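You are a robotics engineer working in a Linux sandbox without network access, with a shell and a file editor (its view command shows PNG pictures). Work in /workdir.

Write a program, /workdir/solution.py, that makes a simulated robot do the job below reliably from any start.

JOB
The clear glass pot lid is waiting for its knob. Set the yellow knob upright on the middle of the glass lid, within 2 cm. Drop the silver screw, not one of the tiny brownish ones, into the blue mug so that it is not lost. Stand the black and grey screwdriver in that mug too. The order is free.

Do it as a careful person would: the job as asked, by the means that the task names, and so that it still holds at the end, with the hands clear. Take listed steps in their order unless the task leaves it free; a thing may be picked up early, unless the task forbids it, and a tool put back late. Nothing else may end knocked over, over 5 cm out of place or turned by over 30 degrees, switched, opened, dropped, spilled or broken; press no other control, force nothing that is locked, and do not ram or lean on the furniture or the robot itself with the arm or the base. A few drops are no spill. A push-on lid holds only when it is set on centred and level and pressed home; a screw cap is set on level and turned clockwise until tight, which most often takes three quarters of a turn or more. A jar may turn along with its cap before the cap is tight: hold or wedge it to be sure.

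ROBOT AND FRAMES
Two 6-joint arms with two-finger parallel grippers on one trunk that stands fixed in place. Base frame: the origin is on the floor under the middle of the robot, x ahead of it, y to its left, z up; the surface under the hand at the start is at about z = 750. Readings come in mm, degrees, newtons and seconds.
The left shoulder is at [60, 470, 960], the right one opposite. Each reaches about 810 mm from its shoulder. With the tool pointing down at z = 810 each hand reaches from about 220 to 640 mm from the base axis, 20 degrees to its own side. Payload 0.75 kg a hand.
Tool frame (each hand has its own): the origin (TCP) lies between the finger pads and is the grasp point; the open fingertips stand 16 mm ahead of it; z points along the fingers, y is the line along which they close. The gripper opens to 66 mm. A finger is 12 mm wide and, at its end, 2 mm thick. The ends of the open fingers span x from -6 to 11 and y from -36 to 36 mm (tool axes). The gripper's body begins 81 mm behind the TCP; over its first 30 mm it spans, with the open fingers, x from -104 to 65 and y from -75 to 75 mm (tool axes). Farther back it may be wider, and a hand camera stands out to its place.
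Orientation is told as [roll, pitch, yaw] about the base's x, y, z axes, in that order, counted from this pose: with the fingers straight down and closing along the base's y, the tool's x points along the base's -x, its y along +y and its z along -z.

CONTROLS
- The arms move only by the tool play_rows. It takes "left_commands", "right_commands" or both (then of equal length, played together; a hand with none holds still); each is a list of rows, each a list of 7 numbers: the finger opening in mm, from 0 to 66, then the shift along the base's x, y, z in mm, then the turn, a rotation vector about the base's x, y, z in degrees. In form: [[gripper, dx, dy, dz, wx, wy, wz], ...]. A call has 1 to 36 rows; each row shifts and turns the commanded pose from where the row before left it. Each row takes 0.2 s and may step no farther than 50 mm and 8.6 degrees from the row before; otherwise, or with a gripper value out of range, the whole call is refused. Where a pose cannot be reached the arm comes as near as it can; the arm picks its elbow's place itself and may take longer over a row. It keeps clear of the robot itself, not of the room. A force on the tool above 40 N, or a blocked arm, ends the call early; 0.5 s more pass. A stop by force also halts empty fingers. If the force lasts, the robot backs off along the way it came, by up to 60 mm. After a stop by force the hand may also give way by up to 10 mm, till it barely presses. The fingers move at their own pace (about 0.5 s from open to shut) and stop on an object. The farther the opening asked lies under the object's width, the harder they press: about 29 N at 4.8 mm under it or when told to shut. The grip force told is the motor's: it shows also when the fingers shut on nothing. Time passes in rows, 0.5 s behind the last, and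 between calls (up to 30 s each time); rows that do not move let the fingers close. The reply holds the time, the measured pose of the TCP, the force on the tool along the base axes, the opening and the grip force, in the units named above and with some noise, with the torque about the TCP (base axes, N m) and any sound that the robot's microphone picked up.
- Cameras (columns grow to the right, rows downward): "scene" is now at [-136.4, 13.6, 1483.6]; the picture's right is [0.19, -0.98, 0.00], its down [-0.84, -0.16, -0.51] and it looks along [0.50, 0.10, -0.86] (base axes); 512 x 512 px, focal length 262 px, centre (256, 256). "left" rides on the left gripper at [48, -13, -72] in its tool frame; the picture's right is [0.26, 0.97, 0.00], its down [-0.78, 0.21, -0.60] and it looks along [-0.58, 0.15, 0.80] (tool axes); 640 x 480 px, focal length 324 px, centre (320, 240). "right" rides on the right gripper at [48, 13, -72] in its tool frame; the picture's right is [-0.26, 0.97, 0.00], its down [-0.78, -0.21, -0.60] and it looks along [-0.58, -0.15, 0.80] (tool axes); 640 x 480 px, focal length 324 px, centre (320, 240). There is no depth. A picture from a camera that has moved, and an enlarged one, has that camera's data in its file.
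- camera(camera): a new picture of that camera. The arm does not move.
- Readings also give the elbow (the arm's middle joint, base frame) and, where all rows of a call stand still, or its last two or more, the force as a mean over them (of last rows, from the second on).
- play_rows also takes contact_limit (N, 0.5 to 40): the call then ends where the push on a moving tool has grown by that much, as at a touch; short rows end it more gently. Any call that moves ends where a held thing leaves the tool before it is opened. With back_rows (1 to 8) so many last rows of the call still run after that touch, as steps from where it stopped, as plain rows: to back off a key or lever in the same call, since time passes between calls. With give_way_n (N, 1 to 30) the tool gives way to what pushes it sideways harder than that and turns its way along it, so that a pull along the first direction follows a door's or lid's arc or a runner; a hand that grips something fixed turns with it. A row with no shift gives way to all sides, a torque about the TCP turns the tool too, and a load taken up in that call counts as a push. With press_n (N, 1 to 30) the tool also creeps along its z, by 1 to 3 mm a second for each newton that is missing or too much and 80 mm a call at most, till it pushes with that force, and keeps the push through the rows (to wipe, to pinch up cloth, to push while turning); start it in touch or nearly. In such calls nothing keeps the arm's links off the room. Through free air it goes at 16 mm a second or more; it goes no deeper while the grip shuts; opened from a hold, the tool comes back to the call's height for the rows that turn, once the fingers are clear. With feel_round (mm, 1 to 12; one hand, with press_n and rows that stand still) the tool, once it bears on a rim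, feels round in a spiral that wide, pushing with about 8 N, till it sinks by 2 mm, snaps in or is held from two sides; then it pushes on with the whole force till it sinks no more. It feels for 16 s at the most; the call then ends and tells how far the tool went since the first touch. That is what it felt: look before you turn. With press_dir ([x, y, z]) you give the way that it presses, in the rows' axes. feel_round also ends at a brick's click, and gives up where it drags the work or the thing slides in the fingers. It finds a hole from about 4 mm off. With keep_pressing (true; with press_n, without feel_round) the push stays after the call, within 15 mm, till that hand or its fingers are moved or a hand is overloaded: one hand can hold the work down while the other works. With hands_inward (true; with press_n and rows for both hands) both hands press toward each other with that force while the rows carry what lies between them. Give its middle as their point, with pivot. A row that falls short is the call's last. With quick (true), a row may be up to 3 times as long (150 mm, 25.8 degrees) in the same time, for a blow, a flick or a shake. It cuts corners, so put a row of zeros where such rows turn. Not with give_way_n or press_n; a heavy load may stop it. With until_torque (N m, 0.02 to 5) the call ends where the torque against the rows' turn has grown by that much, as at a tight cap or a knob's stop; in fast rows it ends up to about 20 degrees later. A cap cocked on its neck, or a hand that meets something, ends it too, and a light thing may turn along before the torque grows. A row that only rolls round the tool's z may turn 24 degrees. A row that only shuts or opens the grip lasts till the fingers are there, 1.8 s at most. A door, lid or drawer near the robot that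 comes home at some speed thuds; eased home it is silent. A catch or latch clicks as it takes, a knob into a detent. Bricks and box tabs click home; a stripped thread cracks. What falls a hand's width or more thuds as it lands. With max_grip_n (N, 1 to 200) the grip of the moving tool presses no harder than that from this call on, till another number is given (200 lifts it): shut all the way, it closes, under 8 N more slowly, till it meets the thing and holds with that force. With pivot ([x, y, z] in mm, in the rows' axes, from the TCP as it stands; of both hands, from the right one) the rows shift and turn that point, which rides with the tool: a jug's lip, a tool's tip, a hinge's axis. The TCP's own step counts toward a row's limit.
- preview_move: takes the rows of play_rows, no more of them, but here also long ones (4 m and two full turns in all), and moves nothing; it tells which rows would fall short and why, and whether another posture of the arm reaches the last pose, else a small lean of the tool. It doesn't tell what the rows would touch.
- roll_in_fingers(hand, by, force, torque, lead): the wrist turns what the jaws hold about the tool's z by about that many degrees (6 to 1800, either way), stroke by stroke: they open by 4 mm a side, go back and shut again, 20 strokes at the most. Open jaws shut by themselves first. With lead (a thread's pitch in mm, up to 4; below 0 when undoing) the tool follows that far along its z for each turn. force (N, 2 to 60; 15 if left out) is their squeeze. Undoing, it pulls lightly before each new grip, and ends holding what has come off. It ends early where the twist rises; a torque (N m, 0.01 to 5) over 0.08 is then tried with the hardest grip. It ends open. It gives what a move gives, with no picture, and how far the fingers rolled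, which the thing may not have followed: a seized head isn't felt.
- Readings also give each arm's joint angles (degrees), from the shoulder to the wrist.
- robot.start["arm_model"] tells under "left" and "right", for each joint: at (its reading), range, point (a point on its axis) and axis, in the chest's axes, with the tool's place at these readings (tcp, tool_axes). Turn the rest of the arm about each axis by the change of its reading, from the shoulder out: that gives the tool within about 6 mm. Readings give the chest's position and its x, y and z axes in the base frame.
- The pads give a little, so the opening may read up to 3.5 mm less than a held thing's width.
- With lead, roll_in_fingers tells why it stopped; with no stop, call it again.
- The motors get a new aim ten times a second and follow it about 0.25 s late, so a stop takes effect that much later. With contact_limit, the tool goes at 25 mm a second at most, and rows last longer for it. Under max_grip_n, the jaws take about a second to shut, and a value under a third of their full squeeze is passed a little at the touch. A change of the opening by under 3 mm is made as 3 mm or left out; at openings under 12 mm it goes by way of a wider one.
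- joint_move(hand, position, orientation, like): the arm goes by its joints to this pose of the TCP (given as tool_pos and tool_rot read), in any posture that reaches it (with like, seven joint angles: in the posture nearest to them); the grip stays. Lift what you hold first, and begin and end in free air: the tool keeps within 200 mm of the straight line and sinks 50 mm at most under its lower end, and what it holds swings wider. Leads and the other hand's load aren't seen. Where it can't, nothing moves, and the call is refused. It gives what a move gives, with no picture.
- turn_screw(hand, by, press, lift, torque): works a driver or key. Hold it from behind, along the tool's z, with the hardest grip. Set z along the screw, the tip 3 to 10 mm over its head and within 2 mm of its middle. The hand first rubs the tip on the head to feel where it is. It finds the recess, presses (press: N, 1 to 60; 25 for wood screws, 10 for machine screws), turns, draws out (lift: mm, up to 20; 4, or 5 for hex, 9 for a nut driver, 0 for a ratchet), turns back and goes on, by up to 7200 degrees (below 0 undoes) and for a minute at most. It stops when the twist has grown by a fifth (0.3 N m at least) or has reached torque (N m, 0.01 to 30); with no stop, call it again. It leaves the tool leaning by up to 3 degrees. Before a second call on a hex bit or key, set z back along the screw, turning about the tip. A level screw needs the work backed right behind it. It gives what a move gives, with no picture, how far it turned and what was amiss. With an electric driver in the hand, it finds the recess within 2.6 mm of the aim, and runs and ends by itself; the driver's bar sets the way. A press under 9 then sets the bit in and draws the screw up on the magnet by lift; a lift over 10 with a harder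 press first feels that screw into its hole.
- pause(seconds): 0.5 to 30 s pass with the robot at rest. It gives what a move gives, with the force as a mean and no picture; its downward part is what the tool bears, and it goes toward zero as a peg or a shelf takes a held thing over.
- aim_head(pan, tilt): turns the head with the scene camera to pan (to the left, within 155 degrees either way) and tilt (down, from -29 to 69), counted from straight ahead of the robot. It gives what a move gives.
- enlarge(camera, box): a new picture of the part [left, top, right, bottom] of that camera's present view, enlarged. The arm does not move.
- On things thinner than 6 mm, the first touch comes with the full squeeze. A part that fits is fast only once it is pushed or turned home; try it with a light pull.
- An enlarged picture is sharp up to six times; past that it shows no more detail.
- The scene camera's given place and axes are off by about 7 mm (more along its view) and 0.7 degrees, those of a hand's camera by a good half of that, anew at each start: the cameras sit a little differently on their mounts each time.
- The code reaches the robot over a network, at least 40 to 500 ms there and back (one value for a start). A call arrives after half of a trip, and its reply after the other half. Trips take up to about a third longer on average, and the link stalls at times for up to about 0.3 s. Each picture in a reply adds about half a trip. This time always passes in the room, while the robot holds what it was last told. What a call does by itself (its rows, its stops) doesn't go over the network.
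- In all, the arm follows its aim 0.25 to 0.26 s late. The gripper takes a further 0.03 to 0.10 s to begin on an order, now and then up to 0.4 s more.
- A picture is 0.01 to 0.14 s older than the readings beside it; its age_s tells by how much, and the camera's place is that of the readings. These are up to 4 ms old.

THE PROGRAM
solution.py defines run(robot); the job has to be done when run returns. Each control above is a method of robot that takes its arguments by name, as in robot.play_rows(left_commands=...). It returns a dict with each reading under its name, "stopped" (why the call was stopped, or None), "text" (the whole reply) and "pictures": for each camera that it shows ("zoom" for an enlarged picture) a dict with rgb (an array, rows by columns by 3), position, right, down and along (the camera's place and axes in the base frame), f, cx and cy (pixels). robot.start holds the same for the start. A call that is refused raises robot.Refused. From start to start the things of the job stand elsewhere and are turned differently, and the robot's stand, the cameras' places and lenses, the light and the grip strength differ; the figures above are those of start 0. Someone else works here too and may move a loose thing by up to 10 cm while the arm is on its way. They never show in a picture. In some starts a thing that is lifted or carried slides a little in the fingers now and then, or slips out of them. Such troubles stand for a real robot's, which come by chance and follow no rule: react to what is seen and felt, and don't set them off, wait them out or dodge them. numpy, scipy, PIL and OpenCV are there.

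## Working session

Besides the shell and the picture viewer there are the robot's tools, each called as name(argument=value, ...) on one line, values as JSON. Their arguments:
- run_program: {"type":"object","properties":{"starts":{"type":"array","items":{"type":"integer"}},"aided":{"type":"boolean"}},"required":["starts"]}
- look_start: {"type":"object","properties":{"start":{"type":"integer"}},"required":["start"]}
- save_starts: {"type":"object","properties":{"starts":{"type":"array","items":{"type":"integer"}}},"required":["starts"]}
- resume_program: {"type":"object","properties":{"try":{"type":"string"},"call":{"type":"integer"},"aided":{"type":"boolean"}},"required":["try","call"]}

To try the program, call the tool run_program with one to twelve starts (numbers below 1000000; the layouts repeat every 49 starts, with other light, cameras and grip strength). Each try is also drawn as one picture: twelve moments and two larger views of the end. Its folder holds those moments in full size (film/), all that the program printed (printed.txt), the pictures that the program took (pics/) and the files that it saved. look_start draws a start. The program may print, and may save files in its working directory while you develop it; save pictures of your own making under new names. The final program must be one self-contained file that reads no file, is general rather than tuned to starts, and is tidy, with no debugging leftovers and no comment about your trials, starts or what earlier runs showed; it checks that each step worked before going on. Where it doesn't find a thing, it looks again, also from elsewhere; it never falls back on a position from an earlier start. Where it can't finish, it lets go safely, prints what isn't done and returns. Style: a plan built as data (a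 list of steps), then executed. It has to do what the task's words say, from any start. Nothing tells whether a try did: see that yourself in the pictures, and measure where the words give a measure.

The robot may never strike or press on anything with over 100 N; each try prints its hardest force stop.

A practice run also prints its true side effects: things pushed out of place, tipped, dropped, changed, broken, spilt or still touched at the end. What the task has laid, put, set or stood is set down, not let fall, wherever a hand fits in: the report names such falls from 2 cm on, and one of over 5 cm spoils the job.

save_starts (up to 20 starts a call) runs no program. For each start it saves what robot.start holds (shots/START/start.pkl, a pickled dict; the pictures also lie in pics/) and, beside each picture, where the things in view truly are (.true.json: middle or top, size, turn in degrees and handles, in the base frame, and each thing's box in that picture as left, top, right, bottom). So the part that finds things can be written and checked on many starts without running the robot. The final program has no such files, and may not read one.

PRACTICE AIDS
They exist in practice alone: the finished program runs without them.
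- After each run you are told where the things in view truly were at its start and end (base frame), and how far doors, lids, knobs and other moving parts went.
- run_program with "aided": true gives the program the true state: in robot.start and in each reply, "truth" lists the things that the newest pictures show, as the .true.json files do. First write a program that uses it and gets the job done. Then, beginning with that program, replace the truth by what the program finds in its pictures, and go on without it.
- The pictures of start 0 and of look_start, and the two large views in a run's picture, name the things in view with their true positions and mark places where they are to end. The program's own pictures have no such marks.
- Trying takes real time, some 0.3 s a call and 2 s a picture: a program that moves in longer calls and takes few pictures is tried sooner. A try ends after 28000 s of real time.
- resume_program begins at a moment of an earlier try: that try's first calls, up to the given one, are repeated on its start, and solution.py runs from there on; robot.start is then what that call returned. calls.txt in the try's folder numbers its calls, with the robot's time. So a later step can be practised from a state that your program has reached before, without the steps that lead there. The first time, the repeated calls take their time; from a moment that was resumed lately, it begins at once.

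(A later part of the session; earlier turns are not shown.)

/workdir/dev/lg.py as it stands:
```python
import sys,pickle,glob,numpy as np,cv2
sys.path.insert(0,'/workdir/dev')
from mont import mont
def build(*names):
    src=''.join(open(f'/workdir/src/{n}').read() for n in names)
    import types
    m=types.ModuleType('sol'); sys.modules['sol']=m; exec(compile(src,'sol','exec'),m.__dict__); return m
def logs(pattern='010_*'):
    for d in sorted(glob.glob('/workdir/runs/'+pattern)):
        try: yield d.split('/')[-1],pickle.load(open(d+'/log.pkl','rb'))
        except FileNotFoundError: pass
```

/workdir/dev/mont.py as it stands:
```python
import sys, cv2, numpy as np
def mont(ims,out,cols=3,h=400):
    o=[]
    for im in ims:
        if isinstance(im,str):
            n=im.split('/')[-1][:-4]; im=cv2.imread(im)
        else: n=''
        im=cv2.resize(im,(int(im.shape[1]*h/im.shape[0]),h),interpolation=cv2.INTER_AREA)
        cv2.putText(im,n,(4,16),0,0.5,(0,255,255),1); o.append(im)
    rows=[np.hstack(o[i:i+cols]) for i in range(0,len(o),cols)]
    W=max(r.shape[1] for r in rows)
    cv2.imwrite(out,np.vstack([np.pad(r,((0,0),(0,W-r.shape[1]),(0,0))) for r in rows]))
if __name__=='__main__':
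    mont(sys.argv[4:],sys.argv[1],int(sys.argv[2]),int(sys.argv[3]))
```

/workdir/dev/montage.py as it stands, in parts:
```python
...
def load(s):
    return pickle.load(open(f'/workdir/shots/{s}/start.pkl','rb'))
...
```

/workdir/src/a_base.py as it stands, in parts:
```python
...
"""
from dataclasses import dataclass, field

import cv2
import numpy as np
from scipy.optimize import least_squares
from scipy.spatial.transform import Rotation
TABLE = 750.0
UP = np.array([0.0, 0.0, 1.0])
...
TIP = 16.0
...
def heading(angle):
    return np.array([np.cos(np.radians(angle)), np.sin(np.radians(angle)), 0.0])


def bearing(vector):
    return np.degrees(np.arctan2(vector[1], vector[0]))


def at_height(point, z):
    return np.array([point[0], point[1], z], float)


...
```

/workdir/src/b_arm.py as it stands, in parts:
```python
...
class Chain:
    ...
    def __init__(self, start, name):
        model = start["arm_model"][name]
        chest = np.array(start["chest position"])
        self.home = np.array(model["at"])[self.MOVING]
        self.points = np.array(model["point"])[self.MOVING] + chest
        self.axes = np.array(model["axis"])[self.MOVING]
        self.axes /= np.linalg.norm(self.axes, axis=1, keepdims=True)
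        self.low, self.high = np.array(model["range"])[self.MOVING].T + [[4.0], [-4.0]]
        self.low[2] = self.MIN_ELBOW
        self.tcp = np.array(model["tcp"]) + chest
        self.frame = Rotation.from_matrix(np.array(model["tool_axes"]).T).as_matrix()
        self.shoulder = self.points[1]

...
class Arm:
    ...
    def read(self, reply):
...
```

View /workdir/view/a.png

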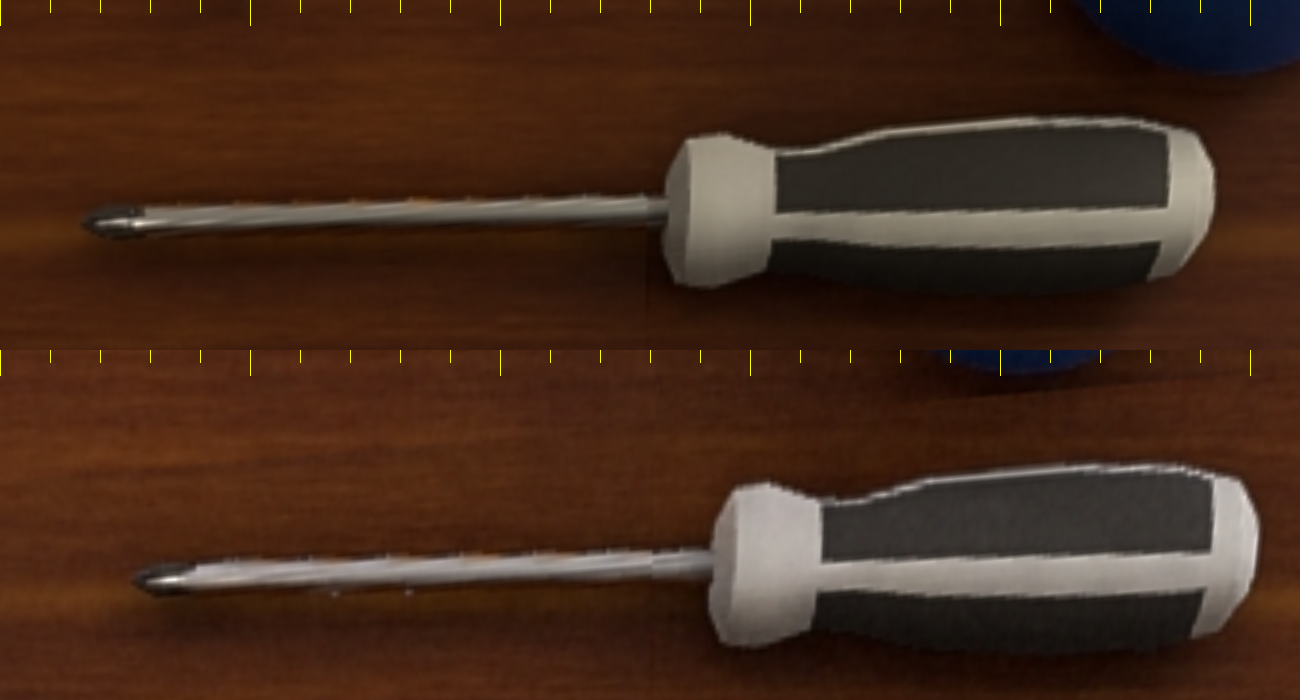

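View /workdir/view/b.png

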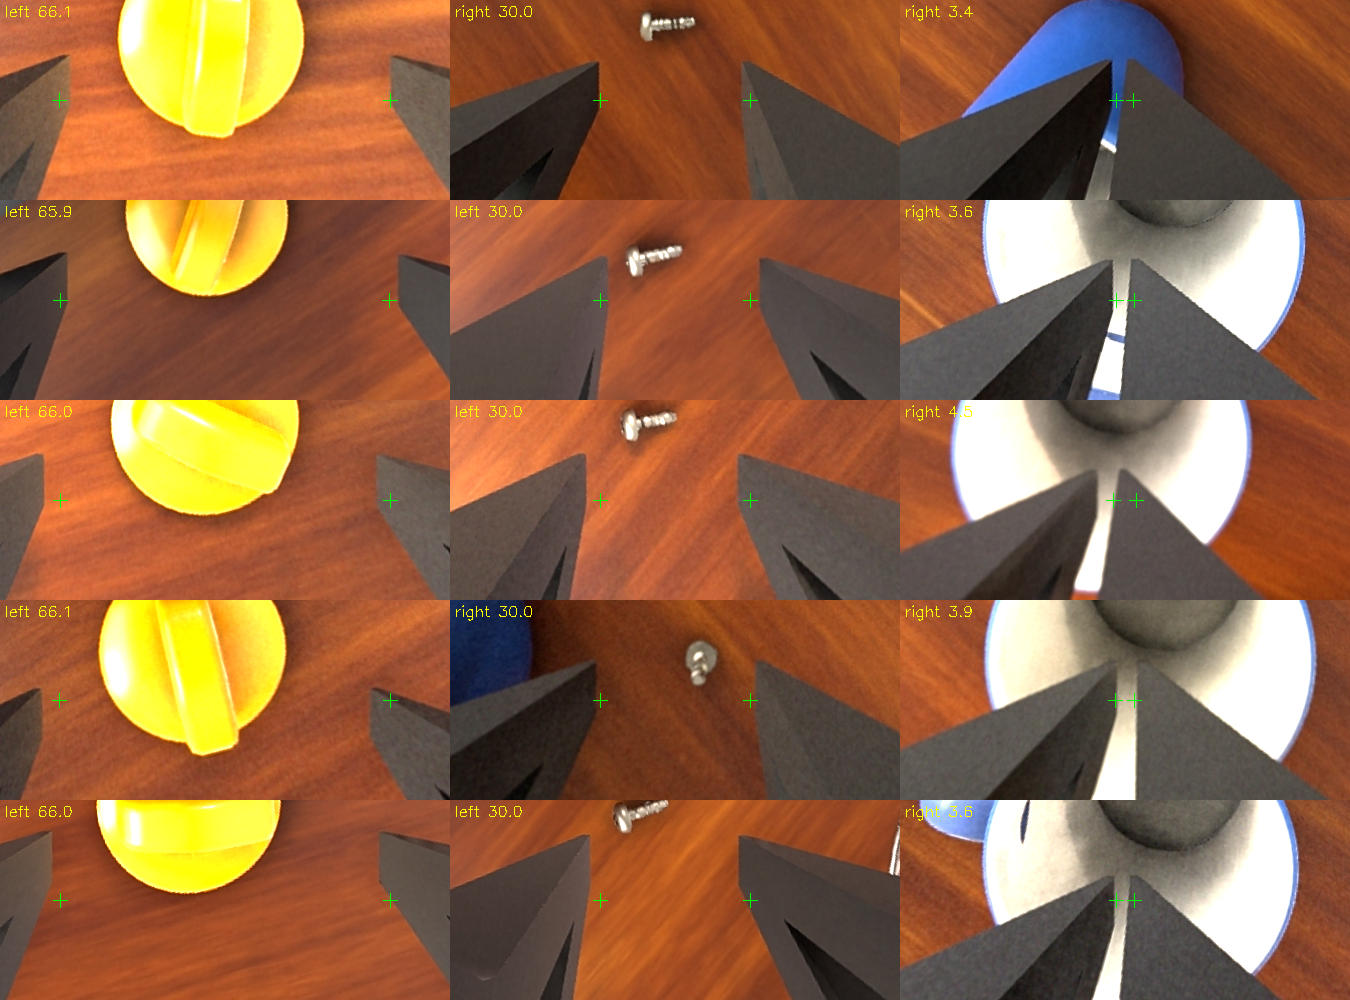

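```bash
cd /workdir && cat > src/c_pics.py <<'E'


# ---------------------------------------------------------------- pictures

def ramp(value, zero, one):
    return np.clip((value - zero) / (one - zero), 0, 1).astype(np.float32)


def blur(image, sigma):
    return cv2.GaussianBlur(np.asarray(image, np.float32), (0, 0), max(sigma, 0.3))


def grown(mask, radius):
    size = 2 * int(round(radius)) + 1
    return cv2.dilate(mask.astype(np.uint8), cv2.getStructuringElement(cv2.MORPH_ELLIPSE, (size, size))) > 0


@dataclass
class Picture:
    """An image with its pinhole camera. `axes` holds right, down and along as rows; `free` is
    true where the robot itself does not block the view."""

    rgb: np.ndarray
    position: np.ndarray
    axes: np.ndarray
    focal: float
    centre: np.ndarray
    free: np.ndarray = None

    @classmethod
    def of(cls, shot):
        axes = np.array([shot["right"], shot["down"], shot["along"]])
        return cls(shot["rgb"], np.array(shot["position"]), axes, shot["f"], np.array([shot["cx"], shot["cy"]]))

    def project(self, points):
        local = (np.asarray(points) - self.position) @ self.axes.T
        return self.centre + self.focal * local[..., :2] / np.maximum(local[..., 2:], 1e-3)

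    def on_plane(self, point, normal):
        """Where each pixel's ray meets a plane."""
        rows, columns = np.indices(self.rgb.shape[:2]) + 0.5
        rays = (np.dstack([columns, rows]) - self.centre) / self.focal @ self.axes[:2] + self.axes[2]
        return self.position + rays * ((point - self.position) @ normal / (rays @ normal))[..., None]

    def cast(self, points, z):
        """Slide points along their lines of sight to a height."""
        rays = points - self.position
        return self.position + rays * (z - self.position[2]) / rays[..., 2:]

    def sample(self, points, image):
        """An image's values at a 2-D array of points in space; zero where they are out of view."""
        pixels = np.clip(self.project(points) - 0.5, -9, 9999).astype(np.float32)
        return cv2.remap(np.asarray(image, np.float32), pixels, None, cv2.INTER_LINEAR)


@dataclass
class Find:
    """Where a thing was seen, which way its axis points, and how well it matched (1 is perfect)."""

    point: np.ndarray
    axis: np.ndarray
    score: float


class Overhead:
    """Part of a picture redrawn from straight above, to scale at one height, with its colours sorted."""

    def __init__(self, picture, centre, half, step):
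        self.picture, self.centre, self.step = picture, np.array(centre, float), step
        ticks = [np.arange(-int(h / step), int(h / step) + 1) * step for h in np.broadcast_to(half, 2)]
        self.points = self.centre + np.stack(np.meshgrid(*ticks, [0.0], indexing="ij"), -1)[:, :, 0]
        pixels_per_step = step * picture.focal / np.linalg.norm(self.centre - picture.position)
        self.rgb = picture.sample(self.points, blur(picture.rgb, max(0.7, 0.4 * pixels_per_step)))
        self.seen = picture.sample(self.points, picture.free) > 0.99
        red, green, blue = np.moveaxis(self.rgb, -1, 0)
        self.warmth = (red - blue) / (red + blue + 8)
        self.yellow = ramp((green - blue) / (red + 8), 0.33, 0.43) * ramp(self.warmth, 0.2, 0.4)
        wooden = self.seen & (self.warmth > 0.3) & (self.yellow == 0)
        self.wood = float(np.median(self.warmth[wooden])) if wooden.sum() > 50 else 0.55
        self.blue = ramp(self.warmth, -0.15, -0.3)
        self.grey = ramp(self.warmth / self.wood, 0.75, 0.45) - self.blue

    def away(self, point):
        return np.linalg.norm((self.points - point)[..., :2], axis=-1)

    def outline(self, profile, axis, point, margin=0):
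        """The silhouette of a turned solid, as a mask with `point` at its middle."""
        across = np.linalg.svd(axis[None])[2][1:]
        angles = np.linspace(0, 2 * np.pi, 48, endpoint=False)
        circle = np.c_[np.cos(angles), np.sin(angles)] @ across
        rings = np.array([point + along * axis + radius * circle for along, radius in profile])
        cells = (self.picture.cast(rings, point[2]) - point)[..., 1::-1] / self.step
        half = (np.abs(cells).max((0, 1)) + margin).astype(int) + 1
        mask = np.zeros(2 * half[::-1] + 1, np.uint8)
        fine = cv2.resize(mask, None, fx=3, fy=3)
        for pair in zip(cells, cells[1:]):
            corners = np.round(3 * (np.vstack(pair) + half) + 1).astype(np.int32)
            cv2.fillConvexPoly(fine, cv2.convexHull(corners), 255)
        return cv2.resize(fine, mask.shape[::-1], interpolation=cv2.INTER_AREA).astype(np.float32) / 255

    def match(self, colour, profile, axes, softness, reach=np.inf):
        """The place and axis at which a turned solid's outline best fits the edges of a colour."""
        sigma = softness / self.step
        edges = (colour - blur(colour * self.seen, sigma) / (blur(self.seen, sigma) + 1e-3)) * self.seen
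        allowed = self.away(self.centre) <= reach
        finds = []
        for axis in axes:
            mask = self.outline(profile, axis, self.centre, margin=3 * sigma)
            kernel = mask - blur(mask, sigma)
            scores = cv2.filter2D(edges, -1, kernel / (kernel ** 2).sum(), borderType=cv2.BORDER_CONSTANT)
            cell = np.unravel_index(np.argmax(scores * allowed), scores.shape)
            finds.append(Find(self.points[cell], axis, float(scores[cell])))
        return max(finds, key=lambda find: find.score)

    def blobs(self, mask):
        """Each connected patch of a mask, as (window into the view, patch within the window)."""
        labels, _ = ndimage.label(mask & self.seen)
        pad = int(8 / self.step) + 1
        for index, box in enumerate(ndimage.find_objects(labels), 1):
            window = tuple(slice(max(side.start - pad, 0), side.stop + pad) for side in box)
            yield window, labels[window] == index
E
cat > src/d_find.py <<'E'


# ---------------------------------------------------------------- finding the things
# A profile lists (distance along the axis, radius). Each finder takes a picture, the middle of
# the area to search and its half size, and returns a Find or None.

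KNOB = [(-3, 25), (3, 24)]
LID = [(0, 79.5), (1, 79.5)]
MUG_MOUTH = [(-0.5, 37.5), (0, 37.5)]
SCREW = [(-1.8, 2.4), (-0.3, 3.9), (1.4, 3.9), (1.5, 1.9), (11.5, 1.9), (13.3, 1.1)]
BUTT = 144.0
DRIVER = [(along - BUTT, radius) for along, radius in [
    (0, 7), (5, 12), (20, 14), (45, 14), (66, 12), (82, 10), (88, 10), (99, 13), (105, 12.5),
    (109, 8), (109.1, 2.8), (218, 2.8), (225, 0.8)]]
LID_TOP = TABLE + 22
MUG_TOP = TABLE + 95


def level_axes(middle, span, step):
    return [heading(middle + offset) for offset in np.arange(-span, span + 0.1, step)]


def find_knob(picture, near, half, foot=TABLE):
    """The knob's disc; the axis runs along its ridge."""
    view = Overhead(picture, at_height(near, foot + 3), half, 1.0)
    yellow = view.yellow.copy()
    for window, patch in view.blobs(yellow > 0.5):
        if patch.sum() > 3600:
            yellow[window][grown(patch, 3)] = 0
    knob = view.match(yellow, KNOB, [UP], 5)
    if knob.score < 0.3:
        return None
    top = Overhead(picture, knob.point + 14 * UP, 24, 0.4)
    inner = (top.away(knob.point) < 17) & ~grown(~top.seen | (blur(top.yellow, 4) < 0.3), 3)
    slopes = np.stack(np.gradient(blur(top.rgb, 1.5), axis=(0, 1)), -1)[inner].reshape(-1, 2)
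    slopes = slopes / np.sqrt(np.linalg.norm(slopes, axis=1, keepdims=True) + 0.5)
    knob.axis = np.r_[np.linalg.eigh(slopes.T @ slopes)[1][:, 0], 0]
    return knob


def find_lid(picture, near, half):
    view = Overhead(picture, at_height(near, TABLE + 2), half, 1.5)
    view.seen &= ~grown(view.yellow > 0.5, 3)
    lid = view.match(view.grey, LID, [UP], 8)
    return lid if lid.score > 0.2 else None


def find_mug(picture, near, half):
    """The middle of the mug's mouth: a pale disc edged with blue."""
    view = Overhead(picture, at_height(near, MUG_TOP), half, 1.0)
    by_blue = ndimage.distance_transform_edt(view.blue < 0.5) < 85
    mug = view.match(view.grey * by_blue, MUG_MOUTH, [UP], 6)
    return mug if mug.score > 0.35 else None


def find_driver(picture, near, half):
    """The lying screwdriver, by the place on its shaft where it is gripped; the axis points to its tip."""
    wide = Overhead(picture, at_height(near, TABLE + 12), np.add(half, 100), 3.0)
    rough = wide.match(wide.grey, DRIVER, level_axes(0, 180, 4), 9)
    close = Overhead(picture, rough.point, 160, 1.0)
    driver = close.match(close.grey, DRIVER, level_axes(bearing(rough.axis), 5, 1), 4, reach=20)
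    return driver if driver.score > 0.35 else None


def screw_spots(picture, near, half):
    """Small grey patches that lie free on the wood, the most silvery first."""
    view = Overhead(picture, at_height(near, TABLE + 7), half, 0.7)
    shrunk = np.uint8(200 * np.clip(view.warmth[::4, ::4], 0, 1))
    around = cv2.resize(cv2.medianBlur(shrunk, 11), view.warmth.shape[::-1]) / 200
    paleness = 1 - view.warmth / np.maximum(around, 0.8 * view.wood)
    spots = []
    for window, patch in view.blobs(paleness > 0.35):
        amount = np.minimum(paleness[window][patch], 1).sum() * view.step ** 2
        if 8 < amount < 110 and view.blue[window][patch].mean() < 0.1:
            ring = grown(patch, 6 / view.step) & ~grown(patch, 2 / view.step)
            if np.mean(view.seen[window][ring] & (paleness[window][ring] < 0.25)) > 0.7:
                spots.append(Find(view.points[window][patch].mean(0), UP, float(amount)))
    return sorted(spots, key=lambda spot: -spot.score)


def screw_at(picture, spot):
    """The screw's head, from close by; the axis points from the head to the tip."""
    finds = []
    for height, axes in [(13.3, [-UP]), (1.8, [UP]), (3.8, [axis - 0.17 * UP for axis in level_axes(0, 180, 10)])]:
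        view = Overhead(picture, picture.cast(spot, TABLE + height), 22, 0.25)
        finds.append(view.match(view.grey, SCREW, [axis / np.linalg.norm(axis) for axis in axes], 1.5, reach=12))
    return max(finds, key=lambda find: find.score)
E
sed -i 's/^from scipy.optimize import least_squares/from scipy import ndimage/' src/a_base.py
cat > dev/ev1.py <<'E'
import sys,time; sys.path.insert(0,'/workdir/dev')
from lg import *
S=build('a_base.py','b_arm.py','c_pics.py','d_find.py')
np.set_printoptions(precision=1,suppress=True,linewidth=220)
def pic(P,A):
    P=S.Picture(**P)
    if A is None: P.free=P.on_plane(np.array([0,0,835.]),S.UP)[...,0]>178
    else:
        _,pos,rot,w=A; q=(P.on_plane(pos+16*rot[:,2],rot[:,2])-pos)@rot; side=np.abs(q[...,1])-w/2
        P.free=(side<-5)&(w>20)|(q[...,0]>13-.2*np.maximum(side,0))
    return P
def show(name,f,t,extra=''):
    print(f'   {name:8s}',None if f is None else f'{(f.point-t)[:2]} sc {f.score:.2f} ax {S.bearing(f.axis):.0f}',extra,end='')
for n,L in logs():
    print(n)
    for tag,P,A,T in L:
        c=lambda k: np.array(T[k]['centre']); mug=c('mug')-19*S.heading(T['mug']['yaw'])
        if tag=='scene': continue
        P=pic(P,A); t0=time.time()
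        if tag=='survey':
            C,H=[470,90,750],[290,500]
            show('knob',S.find_knob(P,C,H),c('lid knob'),T['lid knob']['yaw']); show('lid',S.find_lid(P,C,H),c('glass lid')); show('mug',S.find_mug(P,C,H),mug); show('driver',S.find_driver(P,C,H),c('cross-head screwdriver')+[0,31.5,0])
            print('\n     spots',[((s.point-c('silver screw'))[:2].round(),round(s.score)) for s in S.screw_spots(P,C,H)],f'{time.time()-t0:.1f}s')
        if tag=='knob': show('h knob',S.find_knob(P,c('lid knob'),130),c('lid knob'))
        if tag=='driver': show('h driver',S.find_driver(P,c('cross-head screwdriver'),130),c('cross-head screwdriver')+[0,31.5,0])
        if tag=='mug': show('h mug',S.find_mug(P,mug,130),mug)
        if tag in('screwz','lyingz','tinyz'):
            sp=S.screw_spots(P,A[1],80)
            if sp: f=S.screw_at(P,sp[0].point); print(f'  {tag} {sp[0].score:.0f} sc {f.score:.2f} az {f.axis[2]:.1f} {(f.point-c("silver screw"))[:2]}',end='')
            else: print(' ',tag,'none',end='')
        if tag=='survey2': print('\n     spots2',[((s.point-c('silver screw'))[:2].round(),round(s.score)) for s in S.screw_spots(P,c('silver screw'),100)],end='')
    print()
E
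python3 dev/ev1.py
```

```text
010_start0
   knob     [-7. -1.] sc 0.75 ax 168 167.0   lid      [-10.5   1. ] sc 0.87 ax 0    mug      [-6.1  1.3] sc 0.52 ax 0    driver   [-7.   0.5] sc 0.69 ax 91 
     spots [(array([-5.,  2.]), 50), (array([268., -49.]), 49), (array([343., 104.]), 34), (array([ 183., -260.]), 24)] 0.9s
   h knob   [ 4. -3.] sc 0.49 ax 165    h knob   [1. 0.] sc 0.62 ax 166   screwz 39 sc 0.79 az -1.0 [ 2.3 -9.7]  screwz 42 sc 0.70 az -1.0 [ 4.2 -9.1]  lyingz 42 sc 0.63 az -0.2 [  6. -12.]  lyingz 42 sc 0.58 az -0.2 [  8.6 -11.2]
     spots2 [(array([-10.,   2.]), 60)]   h driver [  2.  -10.5] sc 0.55 ax 87    h driver [ 4.  -9.5] sc 0.53 ax 87    h mug    [ 1. -7.] sc 0.42 ax 0    h mug    None   tinyz 13 sc 0.25 az -0.2 [ 163.7 -249.7]
010_start14
   knob     [ 3. -5.] sc 0.39 ax -69 -51.0   lid      [ 1.5 -7.5] sc 0.82 ax 0    mug      [  4.2 -10. ] sc 0.54 ax 0    driver   [  2.  -10.5] sc 0.67 ax 91 
     spots [(array([311., -79.]), 76), (array([ 5., -6.]), 58), (array([ 112., -175.]), 44), (array([151., -94.]), 29), (array([ 153., -447.]), 18), (array([ 218., -138.]), 15), (array([ 121., -206.]), 14), (array([ 253., -472.]), 10)] 0.8s
   h knob   [8. 1.] sc 0.44 ax -54    h knob   [3. 0.] sc 0.44 ax -52   screwz 44 sc 0.81 az -1.0 [ 5.3 -2.9]  screwz 49 sc 0.81 az -1.0 [ 1.8 -3.1]  lyingz 46 sc 0.66 az -0.2 [ 2.2 -8.4]  lyingz 47 sc 0.56 az -0.2 [-1.2 -8.3]
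     spots2 [(array([ -1., -10.]), 52)]   h driver [-7.  -6.5] sc 0.58 ax 89    h driver [-3.  -6.5] sc 0.58 ax 89    h mug    None    h mug    None   tinyz 13 sc 0.25 az -0.2 [ 159.1 -428.2]
010_start19
   knob     [ 4. -3.] sc 0.71 ax -132 -132.0   lid      [ 8.  -1.5] sc 0.66 ax 0    mug      [10.4 -6.4] sc 0.45 ax 0    driver   [ 7.  -4.5] sc 0.66 ax 92 
     spots [(array([ 9., -1.]), 58), (array([ 152., -178.]), 33), (array([ 200., -457.]), 30), (array([ 296., -252.]), 29), (array([ 266., -149.]), 20), (array([ 302., -483.]), 12), (array([350., -89.]), 8)] 0.8s
   h knob   [-4. -3.] sc 0.49 ax -128    h knob   [-4. -1.] sc 0.54 ax -129   screwz 42 sc 0.86 az -1.0 [-4.6 -0.2]  screwz 47 sc 0.84 az -1.0 [-3.   0.9]  lyingz 43 sc 0.66 az -0.2 [-9.3 -4.6]  lyingz 43 sc 0.63 az -0.2 [-6.9 -3.6]
     spots2 [(array([ 1., -3.]), 59)]   h driver [12.  -6.5] sc 0.53 ax 97    h driver [ 8.  -3.5] sc 0.54 ax 98    h mug    None    h mug    None   tinyz 14 sc 0.25 az -0.2 [ 195.8 -462.2]
010_start20
   knob     [-13.  -2.] sc 0.72 ax 165 164.0   lid      [-17.5   4. ] sc 0.88 ax 0    mug      [-11.  10.] sc 0.73 ax 0    driver   [-9.   9.5] sc 0.67 ax 92 
     spots [(array([-8.,  8.]), 58), (array([273., -37.]), 54), (array([343., 115.]), 36), (array([ 185., -239.]), 26), (array([ 283., -264.]), 9)] 0.8s
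   h knob   [ 1. -4.] sc 0.48 ax 168    h knob   [ 2. -3.] sc 0.49 ax 167   screwz 44 sc 0.83 az -1.0 [0.2 7. ]  screwz 51 sc 0.77 az -1.0 [-0.4  7.4]  lyingz 41 sc 0.87 az 1.0 [0.7 6.8]  lyingz 47 sc 0.84 az 1.0 [0.  7.2]
     spots2 [(array([-11.,   9.]), 63)]   h driver [2.  4.5] sc 0.62 ax 87    h driver [0.  4.5] sc 0.60 ax 87    h mug    None    h mug    None   tinyz 15 sc 0.25 az -0.2 [ 192.4 -246.2]
010_start22
   knob     [18.  1.] sc 0.51 ax -107 -101.0   lid      [14.5 -2.5] sc 0.49 ax 0    mug      [12.6 -5.9] sc 0.39 ax 0    driver   [13.  -6.5] sc 0.68 ax 91 
     spots [(array([18.,  1.]), 61), (array([ 250., -458.]), 31), (array([ 353., -485.]), 21), (array([ 97., 216.]), 17), (array([ 247., -102.]), 12), (array([ 324., -147.]), 10), (array([ 221., -221.]), 9), (array([ 373., -117.]), 9), (array([ 347., -224.]), 8)] 0.8s
   h knob   [-9. -7.] sc 0.59 ax -100    h knob   [-8. -2.] sc 0.68 ax -100   screwz 42 sc 0.87 az -1.0 [-12.8  -0.5]  screwz 44 sc 0.70 az -1.0 [-7.5  2.9]  lyingz 42 sc 0.64 az -0.2 [-16.6  -5.8]  lyingz 42 sc 0.63 az -0.2 [-11.2  -2. ]
     spots2 [(array([11., -3.]), 68)]   h driver [-4.   4.5] sc 0.61 ax 88    h driver [-1.   3.5] sc 0.59 ax 88    h mug    None    h mug    None   tinyz 17 sc 0.27 az -0.2 [ 252.7 -443.7]
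010_start26
   knob     [-10. -19.] sc 0.69 ax -107 77.0   lid      [-14.  -14.5] sc 0.94 ax 0    mug      [-9.3 -6. ] sc 0.63 ax 0    driver   [-8.  -8.5] sc 0.68 ax 92 
     spots [(array([ -8., -10.]), 69), (array([ 129., -334.]), 27), (array([ 227., -359.]), 18), (array([ 223., -105.]), 12), (array([-43., 345.]), 9)] 0.9s
   h knob   [ 7. -8.] sc 0.45 ax -99    h knob   [ 4. -5.] sc 0.50 ax -100   screwz 52 sc 0.72 az -1.0 [  1.1 -17.4]  screwz 49 sc 0.52 az -1.0 [  3.8 -13.3]  lyingz 49 sc 0.61 az -0.2 [ -2.6 -23.5]  lyingz 52 sc 0.48 az -0.2 [ -0.2 -19.2]
     spots2 [(array([-14., -11.]), 71)]   h driver [-3.   3.5] sc 0.60 ax 86    h driver [-3.   3.5] sc 0.57 ax 85    h mug    None    h mug    None   tinyz 13 sc 0.26 az 1.0 [ 157.6 -312.7]
010_start5
   knob     [0. 5.] sc 0.58 ax 146 -34.0   lid      [1.  1.5] sc 0.54 ax 0    mug      None    driver   [ 8.  -5.5] sc 0.64 ax 93 
     spots [(array([9., 0.]), 58), (array([ 238., -324.]), 28), (array([233.,  40.]), 15), (array([ 343., -349.]), 12)] 0.9s
   h knob   [3. 0.] sc 0.53 ax 151    h knob   [ 2. -1.] sc 0.63 ax 151   screwz 41 sc 0.83 az -1.0 [-2.6  0.8]  screwz 48 sc 0.77 az -1.0 [-2.2  1. ]  lyingz 45 sc 0.80 az -0.2 [ 4.  -0.3]  lyingz 48 sc 0.71 az -0.2 [ 4.5 -0.1]
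     spots2 [(array([6., 0.]), 67)]   h driver [ 0.  -2.5] sc 0.59 ax 94    h driver [ 0.  -3.5] sc 0.57 ax 94    h mug    None    h mug    None   tinyz 15 sc 0.25 az -0.2 [ 222.1 -313.7]
010_start8
   knob     [10. 27.] sc 0.49 ax -52 -48.0   lid      [11.  24.5] sc 0.41 ax 0    mug      None    driver   [14.  14.5] sc 0.64 ax 92 
     spots [(array([13., 25.]), 61), (array([ 371., -249.]), 52), (array([ 337., -149.]), 22), (array([165., 341.]), 20), (array([ 371., -492.]), 14), (array([ 52., 235.]), 11)] 0.9s
   h knob   [1. 0.] sc 0.63 ax 136    h knob   [2. 4.] sc 0.60 ax 136   screwz 36 sc 0.81 az -1.0 [ 1.5 -0.7]  screwz 42 sc 0.81 az -1.0 [4.5 1.4]  lyingz 36 sc 0.59 az -0.2 [-3.5 -4.3]  lyingz 38 sc 0.60 az -0.2 [-0.3 -1.9]
     spots2 [(array([ 7., 21.]), 55)]   h driver [ 7.  -3.5] sc 0.57 ax 90    h driver [ 5.  -2.5] sc 0.59 ax 90    h mug    [ 2. -5.] sc 0.40 ax 0    h mug    None   tinyz 13 sc 0.23 az -0.2 [ 267.  -491.4]
```

```bash
cd /workdir && python3 - <<'E'
import re
s=open('src/c_pics.py').read()
s=s.replace('''    def match(self, colour, profile, axes, softness, reach=np.inf):''','''    def match(self, colour, profile, axes, softness, scales=(1,), reach=np.inf):''')
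s=s.replace('''        for axis in axes:
            mask = self.outline(profile, axis, self.centre, margin=3 * sigma)
            kernel = mask - blur(mask, sigma)
            scores = cv2.filter2D(edges, -1, kernel / (kernel ** 2).sum(), borderType=cv2.BORDER_CONSTANT)
''','''        for axis, scale in product(axes, scales):
            mask = self.outline(np.array(profile) * scale, axis, self.centre, margin=3 * sigma)
            ideal = mask - blur(mask, sigma)
            kernel = blur(ideal, sigma / 4)
            scores = cv2.filter2D(edges, -1, kernel / (kernel * ideal).sum(), borderType=cv2.BORDER_CONSTANT)
''').replace("finds.append(Find(self.points[cell], axis, float(scores[cell])))","finds.append(Find(self.points[cell], axis, float(scores[cell]), scale))").replace("    score: float\n","    score: float\n    scale: float = 1\n")
open('src/c_pics.py','w').write(s)
s=open('src/a_base.py').read()
s=s.replace("from dataclasses import dataclass, field\n","from dataclasses import dataclass\nfrom itertools import product\n")
open('src/a_base.py','w').write(s)
s=open('src/d_find.py').read()
s=s.replace("KNOB, [UP], 5)","KNOB, [UP], 5, SCALES)").replace("LID, [UP], 8)","LID, [UP], 8, SCALES)").replace("MUG_MOUTH, [UP], 6)","MUG_MOUTH, [UP], 6, SCALES)").replace("mug.score > 0.35","mug.score > 0.1")
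s=s.replace("LID_TOP =","SCALES = np.arange(0.86, 1.15, 0.02)\nLID_TOP =")
s=s.replace("if np.mean(view.seen[window][ring] & (paleness[window][ring] < 0.25)) > 0.7:","if wooden[window][ring].mean() > 0.7:").replace("    spots = []\n","    wooden = view.seen & (paleness < 0.25) & (view.yellow < 0.5)\n    spots = []\n")
open('src/d_find.py','w').write(s)
s=open('dev/ev1.py').read()
s=s.replace("sc {f.score:.2f} ax {S.bearing(f.axis):.0f}","s{f.score:.2f} x{f.scale:.2f}").replace("if tag in('screwz','lyingz','tinyz'):","if 0:").replace("if tag=='survey2'","if 0")
open('dev/ev1.py','w').write(s)
E
python3 dev/ev1.py
```

```text
010_start0
   knob     [-7.  0.] s0.84 x1.02 167.0   lid      [-10.5   1. ] s0.93 x1.00    mug      [-6.1  3.3] s0.82 x1.04    driver   [-7.   0.5] s0.81 x1.00 
     spots [(array([-5.,  2.]), 50), (array([ 183., -260.]), 24)] 1.4s
   h knob   [ 3. -2.] s0.89 x1.06    h knob   [2. 0.] s0.87 x1.04    h driver [  2.  -10.5] s0.58 x1.00    h driver [ 4.  -9.5] s0.56 x1.00    h mug    [ 1. -6.] s0.53 x1.04    h mug    [-93.  27.] s0.15 x0.86 
010_start14
   knob     [ 3. -5.] s0.42 x1.00 -51.0   lid      [ 1.5 -7.5] s0.96 x1.02    mug      [ 4.2 -9. ] s0.86 x1.04    driver   [  2.  -10.5] s0.77 x1.00 
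     spots [(array([ 5., -6.]), 58), (array([ 153., -447.]), 18), (array([ 253., -472.]), 10)] 1.4s
   h knob   [7. 0.] s0.79 x1.06    h knob   [ 4. -1.] s0.78 x1.06    h driver [-7.  -5.5] s0.61 x1.00    h driver [-3.  -6.5] s0.61 x1.00    h mug    [-4.  2.] s0.57 x1.10    h mug    [0. 0.] s0.45 x1.10 
010_start19
   knob     [ 4. -3.] s0.81 x1.02 -132.0   lid      [ 6.5 -1.5] s0.97 x1.02    mug      [ 9.4 -4.4] s0.92 x1.06    driver   [ 6.  -4.5] s0.76 x1.00 
     spots [(array([ 9., -1.]), 58), (array([ 200., -457.]), 30), (array([ 302., -483.]), 12)] 1.5s
   h knob   [-3. -5.] s0.81 x1.08    h knob   [-3. -3.] s0.83 x1.06    h driver [12.  -6.5] s0.57 x1.00    h driver [ 8.  -2.5] s0.57 x1.00    h mug    [ 11. -14.] s0.49 x1.06    h mug    [10. -7.] s0.39 x1.08 
010_start20
   knob     [-13.  -2.] s0.84 x1.02 164.0   lid      [-17.5   4. ] s0.96 x0.98    mug      [-11.  10.] s0.90 x1.02    driver   [-9.   9.5] s0.78 x1.00 
     spots [(array([-8.,  8.]), 58), (array([ 185., -239.]), 26), (array([ 283., -264.]), 9)] 1.5s
   h knob   [ 1. -7.] s0.82 x1.06    h knob   [ 3. -5.] s0.77 x1.06    h driver [2.  4.5] s0.65 x1.00    h driver [0.  4.5] s0.64 x1.00    h mug    [2. 5.] s0.54 x1.12    h mug    [2. 5.] s0.41 x1.14 
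010_start22
   knob     [19.  2.] s0.80 x1.06 -101.0   lid      [17.5  0.5] s0.97 x1.04    mug      [15.6 -6.9] s0.89 x1.08    driver   [13.  -6.5] s0.75 x1.00 
     spots [(array([18.,  1.]), 61), (array([ 250., -458.]), 31), (array([ 353., -485.]), 21)] 1.4s
   h knob   [-9. -9.] s0.83 x1.04    h knob   [-8. -3.] s0.84 x1.04    h driver [-4.   4.5] s0.65 x1.00    h driver [-1.   3.5] s0.63 x1.00    h mug    [2. 5.] s0.48 x1.06    h mug    [4. 3.] s0.35 x1.06 
010_start26
   knob     [-10. -19.] s0.75 x1.00 77.0   lid      [-14.  -14.5] s0.98 x1.00    mug      [-9.3 -7. ] s0.92 x1.04    driver   [-8.  -8.5] s0.79 x1.00 
     spots [(array([ -8., -10.]), 69), (array([ 129., -334.]), 27), (array([ 227., -359.]), 18)] 1.5s
   h knob   [  8. -10.] s0.79 x1.06    h knob   [ 5. -6.] s0.77 x1.04    h driver [-3.   4.5] s0.64 x1.00    h driver [-3.   3.5] s0.62 x1.00    h mug    [1. 7.] s0.53 x1.10    h mug    [1. 5.] s0.41 x1.10 
010_start5
   knob     [0. 6.] s0.73 x1.04 -34.0   lid      [2.5 3. ] s0.87 x1.02    mug      [15.6 -3. ] s0.85 x1.08    driver   [ 8.  -5.5] s0.70 x1.00 
     spots [(array([9., 0.]), 58), (array([ 238., -324.]), 28), (array([ 343., -349.]), 12)] 1.5s
   h knob   [3. 1.] s0.85 x1.06    h knob   [3. 0.] s0.85 x1.04    h driver [ 0.  -2.5] s0.63 x1.00    h driver [ 0.  -3.5] s0.60 x1.00    h mug    [0. 0.] s0.61 x1.12    h mug    [0. 0.] s0.48 x1.14 
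010_start8
   knob     [11. 29.] s0.86 x1.06 -48.0   lid      [15.5 27.5] s0.92 x1.06    mug      [18.7 16.8] s0.90 x1.08    driver   [13.  14.5] s0.73 x1.00 
     spots [(array([13., 25.]), 61), (array([165., 341.]), 20), (array([ 371., -492.]), 14)] 1.5s
   h knob   [ 2. -1.] s0.90 x1.04    h knob   [3. 2.] s0.88 x1.06    h driver [ 7.  -3.5] s0.61 x1.00    h driver [ 5.  -2.5] s0.61 x1.00    h mug    [ 3. -5.] s0.54 x1.04    h mug    [ 3. -3.] s0.42 x1.04 
```

```bash
cd /workdir && python3 - <<'E'
import pickle
d=pickle.load(open('shots/0/start.pkl','rb')); print(d['arm_model']['right'])
s=open('src/d_find.py').read()
s=s.replace("KNOB = [(-3, 25), (3, 24)]","KNOB = [(-3, 26), (3, 25)]").replace("MUG_MOUTH = [(-0.5, 37.5), (0, 37.5)]","MUG_MOUTH = [(-0.5, 39.5), (0, 39.5)]").replace("mug.score > 0.1","mug.score > 0.28").replace("np.arange(0.86, 1.15, 0.02)","np.arange(0.92, 1.11, 0.02)")
s+='''

def find_screw(picture, near, half):
    """The silver screw; the brownish ones make much smaller and fainter spots."""
    spots = screw_spots(picture, near, half)
    return spots[0] if spots and spots[0].score > 30 else None


def fingertip_corners(picture, opening):
    """The inner corner of each fingertip that is next to the camera, in a picture given in tool axes."""
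    view = Overhead(picture, [0, 0, TIP], [20, opening / 2 + 25], 0.25)
    labels, _ = ndimage.label(ndimage.binary_opening(view.grey > 0.5, iterations=2))
    corners = []
    for side in (1, -1):
        root = labels.flat[np.argmin(view.away([-6, side * (opening / 2 + 12), 0]))]
        finger = view.points[labels == root] * [1, side, 1]
        front = finger[np.argmax(finger[:, 0] - 0.3 * finger[:, 1]), 0]
        corners.append([front, side * finger[finger[:, 0] > front - 5, 1].min(), TIP])
    return np.array(corners)
'''
open('src/d_find.py','w').write(s)
E
cat > dev/ev2.py <<'E'
import sys,time; sys.path.insert(0,'/workdir/dev')
from lg import *
from dataclasses import replace
S=build('a_base.py','b_arm.py','c_pics.py','d_find.py')
np.set_printoptions(precision=1,suppress=True,linewidth=220)
for n,L in logs():
    print(n); out=''
    for tag,P,A,T in L:
        if A is None or tag.endswith('z') or tag=='mug': continue
        P=S.Picture(**P); name,pos,rot,w=A; P.free=np.ones(P.rgb.shape[:2],bool)
        Q=replace(P,position=(P.position-pos)@rot,axes=P.axes@rot)
        c=S.fingertip_corners(Q,w); k=w/(c[0,1]-c[1,1]); m=c.mean(0)
        print(f'  {name[0]}{w:.0f}',np.array([8,0,16])-k*(m-Q.position)-Q.position,f'{c[0,0]-c[1,0]:.1f}',end='')
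        if tag in('screw','lying','tiny'):
            q=(P.on_plane(pos+16*rot[:,2],rot[:,2])-pos)@rot; side=np.abs(q[...,1])-w/2
            P.free=(side<-5)&(w>20)|(q[...,0]>13-.2*np.maximum(side,0))
            sp=S.screw_spots(P,pos,50)
            if sp: f=S.screw_at(P,sp[0].point); out+=f'  {tag} {sp[0].score:.0f} sc {f.score:.2f} az {f.axis[2]:.1f} {(f.point-T["silver screw"]["centre"])[:2]}'
    print('\n',out)
E
python3 dev/ev2.py
```

```text
{'at': [54.33, 28.86, 0.0, 54.37, 0.01, 97.63, 54.2], 'range': [[-175.0, 175.0], [-104.0, 70.0], [0.0, 0.0], [2.0, 178.0], [-175.0, 175.0], [-105.0, 126.0], [-175.0, 175.0]], 'point': [[60.0, -470.0, -48.1], [60.0, -470.0, 0.0], [60.0, -470.0, 0.0], [174.9, -310.0, 234.0], [290.7, -148.6, 257.6], [348.6, -68.0, 269.3], [347.6, -69.2, 164.6]], 'axis': [[0.0, 0.0, 1.0], [-0.8124, 0.5831, 0.0], [0.0, 0.0, 0.0], [-0.8124, 0.5831, 0.0], [0.579, 0.8067, 0.1178], [-0.8124, 0.5831, 0.0001], [-0.0089, -0.0122, -0.9999]], 'slides': [False, False, False, False, False, False, False], 'tcp': [346.9, -70.4, 69.6], 'tool_axes': [[-1.0, -0.0014, 0.0081], [-0.0015, 0.9999, -0.0122], [-0.0081, -0.0122, -0.9999]]}
010_start0
  l66 [ 0.6 -1.3 -2.2] 0.2  l66 [ 0.1 -0.4 -0.8] 0.5  r66 [ 1.9  1.6 -3.6] 0.0  r66 [ 1.7  1.9 -3.3] 0.0  r30 [ 1.9  1.7 -3.1] 0.0  r30 [ 1.8  1.7 -3.1] 0.2  r66 [ 2.   1.6 -3.3] 0.0  r66 [ 1.9  1.8 -3.6] 0.0  r30 [ 3.   2.2 -5.9] 0.0
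   screw 39 sc 0.88 az -1.0 [ 2.4 -9.6]  screw 44 sc 0.85 az -1.0 [ 4.5 -9.1]  lying 46 sc 0.82 az -0.2 [  5.3 -13. ]  lying 45 sc 0.84 az -0.2 [  8.5 -11.2]  tiny 13 sc 0.32 az -0.2 [ 163.5 -252.7]
010_start14
  l66 [-1.6 -1.8  1.8] -0.5  l66 [-1.4 -1.2  1.1] -0.2  l30 [-13.5  -1.4  17.7] 11.0  l30 [-1.  -1.5  0.7] -0.2  l30 [-15.7  -1.2  23.7] 11.2  l30 [-1.2 -1.5  1.5] -0.5  r66 [-2.2 -0.   4.3] 0.5  r66 [-2.2 -0.   4.3] 0.5  r30 [-2.6  0.1  5.6] 0.5
   screw 46 sc 0.92 az -1.0 [ 5.5 -3.2]  screw 51 sc 0.91 az -1.0 [ 1.9 -3.2]  lying 52 sc 0.82 az -0.2 [ 2.  -8.5]  lying 50 sc 0.72 az -0.2 [-1.1 -8.4]  tiny 16 sc 0.36 az -0.2 [ 158.6 -431.5]
010_start19
  l66 [-1.5  3.4  1.3] 0.2  l66 [-1.5  3.4  1.3] 0.2  l30 [-1.6  3.   0.7] 0.0  l30 [-2.   3.2  1.5] -0.2  l30 [-1.6  2.7  0.7] 0.0  l30 [-1.6  2.9  1.5] 0.0  r66 [ 3.3  3.8 -2.4] 0.2  r66 [ 2.9  3.7 -1.7] 0.8  r30 [ 3.3  4.  -2.2] 0.0
   screw 45 sc 0.94 az -1.0 [-4.6 -0.2]  screw 51 sc 0.93 az -1.0 [-2.9  0.7]  lying 47 sc 0.85 az -0.2 [-9.2 -4.6]  lying 47 sc 0.83 az -0.2 [-6.9 -3.4]  tiny 20 sc 0.41 az -0.2 [ 209.7 -466.5]
010_start20
  l66 [ 6.1  3.8 -0.5] -0.2  l66 [6.  4.1 0.2] 0.2  r66 [  3.7  -9.1 -24.6] -12.0  r66 [-3.1 -1.   6.2] -0.5  r30 [-3.6 -1.2 -4.7] -11.2  r30 [-3.  -1.   6.8] -0.2  r66 [-3.  -1.4  5.8] -0.2  r66 [-3.  -0.9  5.8] 0.2  r30 [-2.3 -0.8  5.5] 0.0
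   screw 47 sc 0.79 az -1.0 [0.3 7.2]  screw 55 sc 0.82 az -1.0 [-0.5  7.4]  lying 46 sc 0.84 az -1.0 [-1.2  5.3]  lying 52 sc 0.82 az 1.0 [-0.1  7.3]  tiny 19 sc 0.36 az -0.2 [ 183.7 -242.1]
010_start22
  l66 [-14.9  -2.1  17.1] 6.8  l66 [-5.2  2.1 -0.3] 0.2  l30 [-12.2   1.9   9.8] 6.8  l30 [-4.5  2.2  0. ] 0.0  l30 [-15.3   1.8  18.6] 7.0  l30 [-4.8  2.2  0. ] 0.0  r66 [ 3.2  0.9 -0.7] 0.2  r66 [ 3.2  0.7 -0.3] 0.0  r30 [ 7.7  0.8 -9.3] -0.8
   screw 44 sc 0.94 az -1.0 [-12.8  -0.5]  screw 47 sc 0.79 az -1.0 [-7.6  2.9]  lying 87 sc 0.28 az -0.2 [41.7 51.3]  lying 44 sc 0.24 az -0.2 [45.6 51.4]  tiny 19 sc 0.38 az -0.2 [ 248.8 -443.3]
010_start26
  l66 [ 3.2  0.8 -2.4] 0.0  l66 [ 3.1  1.4 -1.7] 0.5  l30 [-13.1   8.7  23.4] -10.5  l30 [-15.2   9.   24.7] -13.8  l30 [ 1.6  1.3 -2.3] -3.5  l30 [-16.1   9.9  26.8] -13.8  r66 [-0.1 -1.8  3.5] -0.2  r66 [-0.6 -2.3  3.6] -0.2  r30 [ 0.6 -1.6  2.9] -0.5
   screw 60 sc 0.78 az -1.0 [  1.3 -17.7]  screw 66 sc 0.53 az -1.0 [  4.  -13.2]  lying 57 sc 0.81 az -0.2 [ -2.5 -23.5]  lying 61 sc 0.72 az -0.2 [ -0.6 -18.8]  tiny 15 sc 0.37 az 1.0 [ 158.1 -313.2]
010_start5
  l66 [-7.4 -2.6  6.2] 14.0  l66 [ 3.1 -0.5 -2.4] 0.5  r66 [-7.3  0.2  7.1] -0.2  r66 [-7.1  0.1  7.7] 0.0  r30 [-7.3  0.4  8.3] 0.2  r30 [-7.4  0.2  8.9] 0.0  r66 [-6.7  0.2  7.1] 0.0  r66 [-6.9 -0.1  7.7] 0.0  r30 [-6.1  0.2  7.8] 0.2
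   screw 64 sc 0.41 az -0.2 [-26.6 -33.7]  screw 66 sc 0.47 az 1.0 [-26.8 -31.7]  lying 89 sc 0.40 az 1.0 [-31.6 -19.8]  lying 93 sc 0.42 az 1.0 [-31.9 -19.5]  tiny 16 sc 0.34 az -0.2 [ 213.1 -309.7]
010_start8
  l66 [ 1.8 -3.7  2.7] 0.2  l66 [ 1.4 -3.5  3. ] 0.2  l30 [ 1.9 -4.4  2.9] 0.0  l30 [ 1.9 -3.9  3.5] -0.2  l30 [ 1.6 -4.2  3.5] -0.2  l30 [ 1.9 -3.7  3.6] -0.2  r66 [ 0.1  4.4 -3.3] -0.2  r66 [ 0.3  4.2 -2.6] -0.2  r30 [-0.5  4.  -2.3] -0.5
   screw 39 sc 0.92 az -1.0 [ 1.5 -0.9]  screw 46 sc 0.92 az -1.0 [4.3 1.4]  lying 38 sc 0.74 az -0.2 [-3.5 -4.3]  lying 40 sc 0.75 az -0.2 [-0.2 -1.7]  tiny 17 sc 0.36 az -0.2 [ 266.7 -493.5]
```

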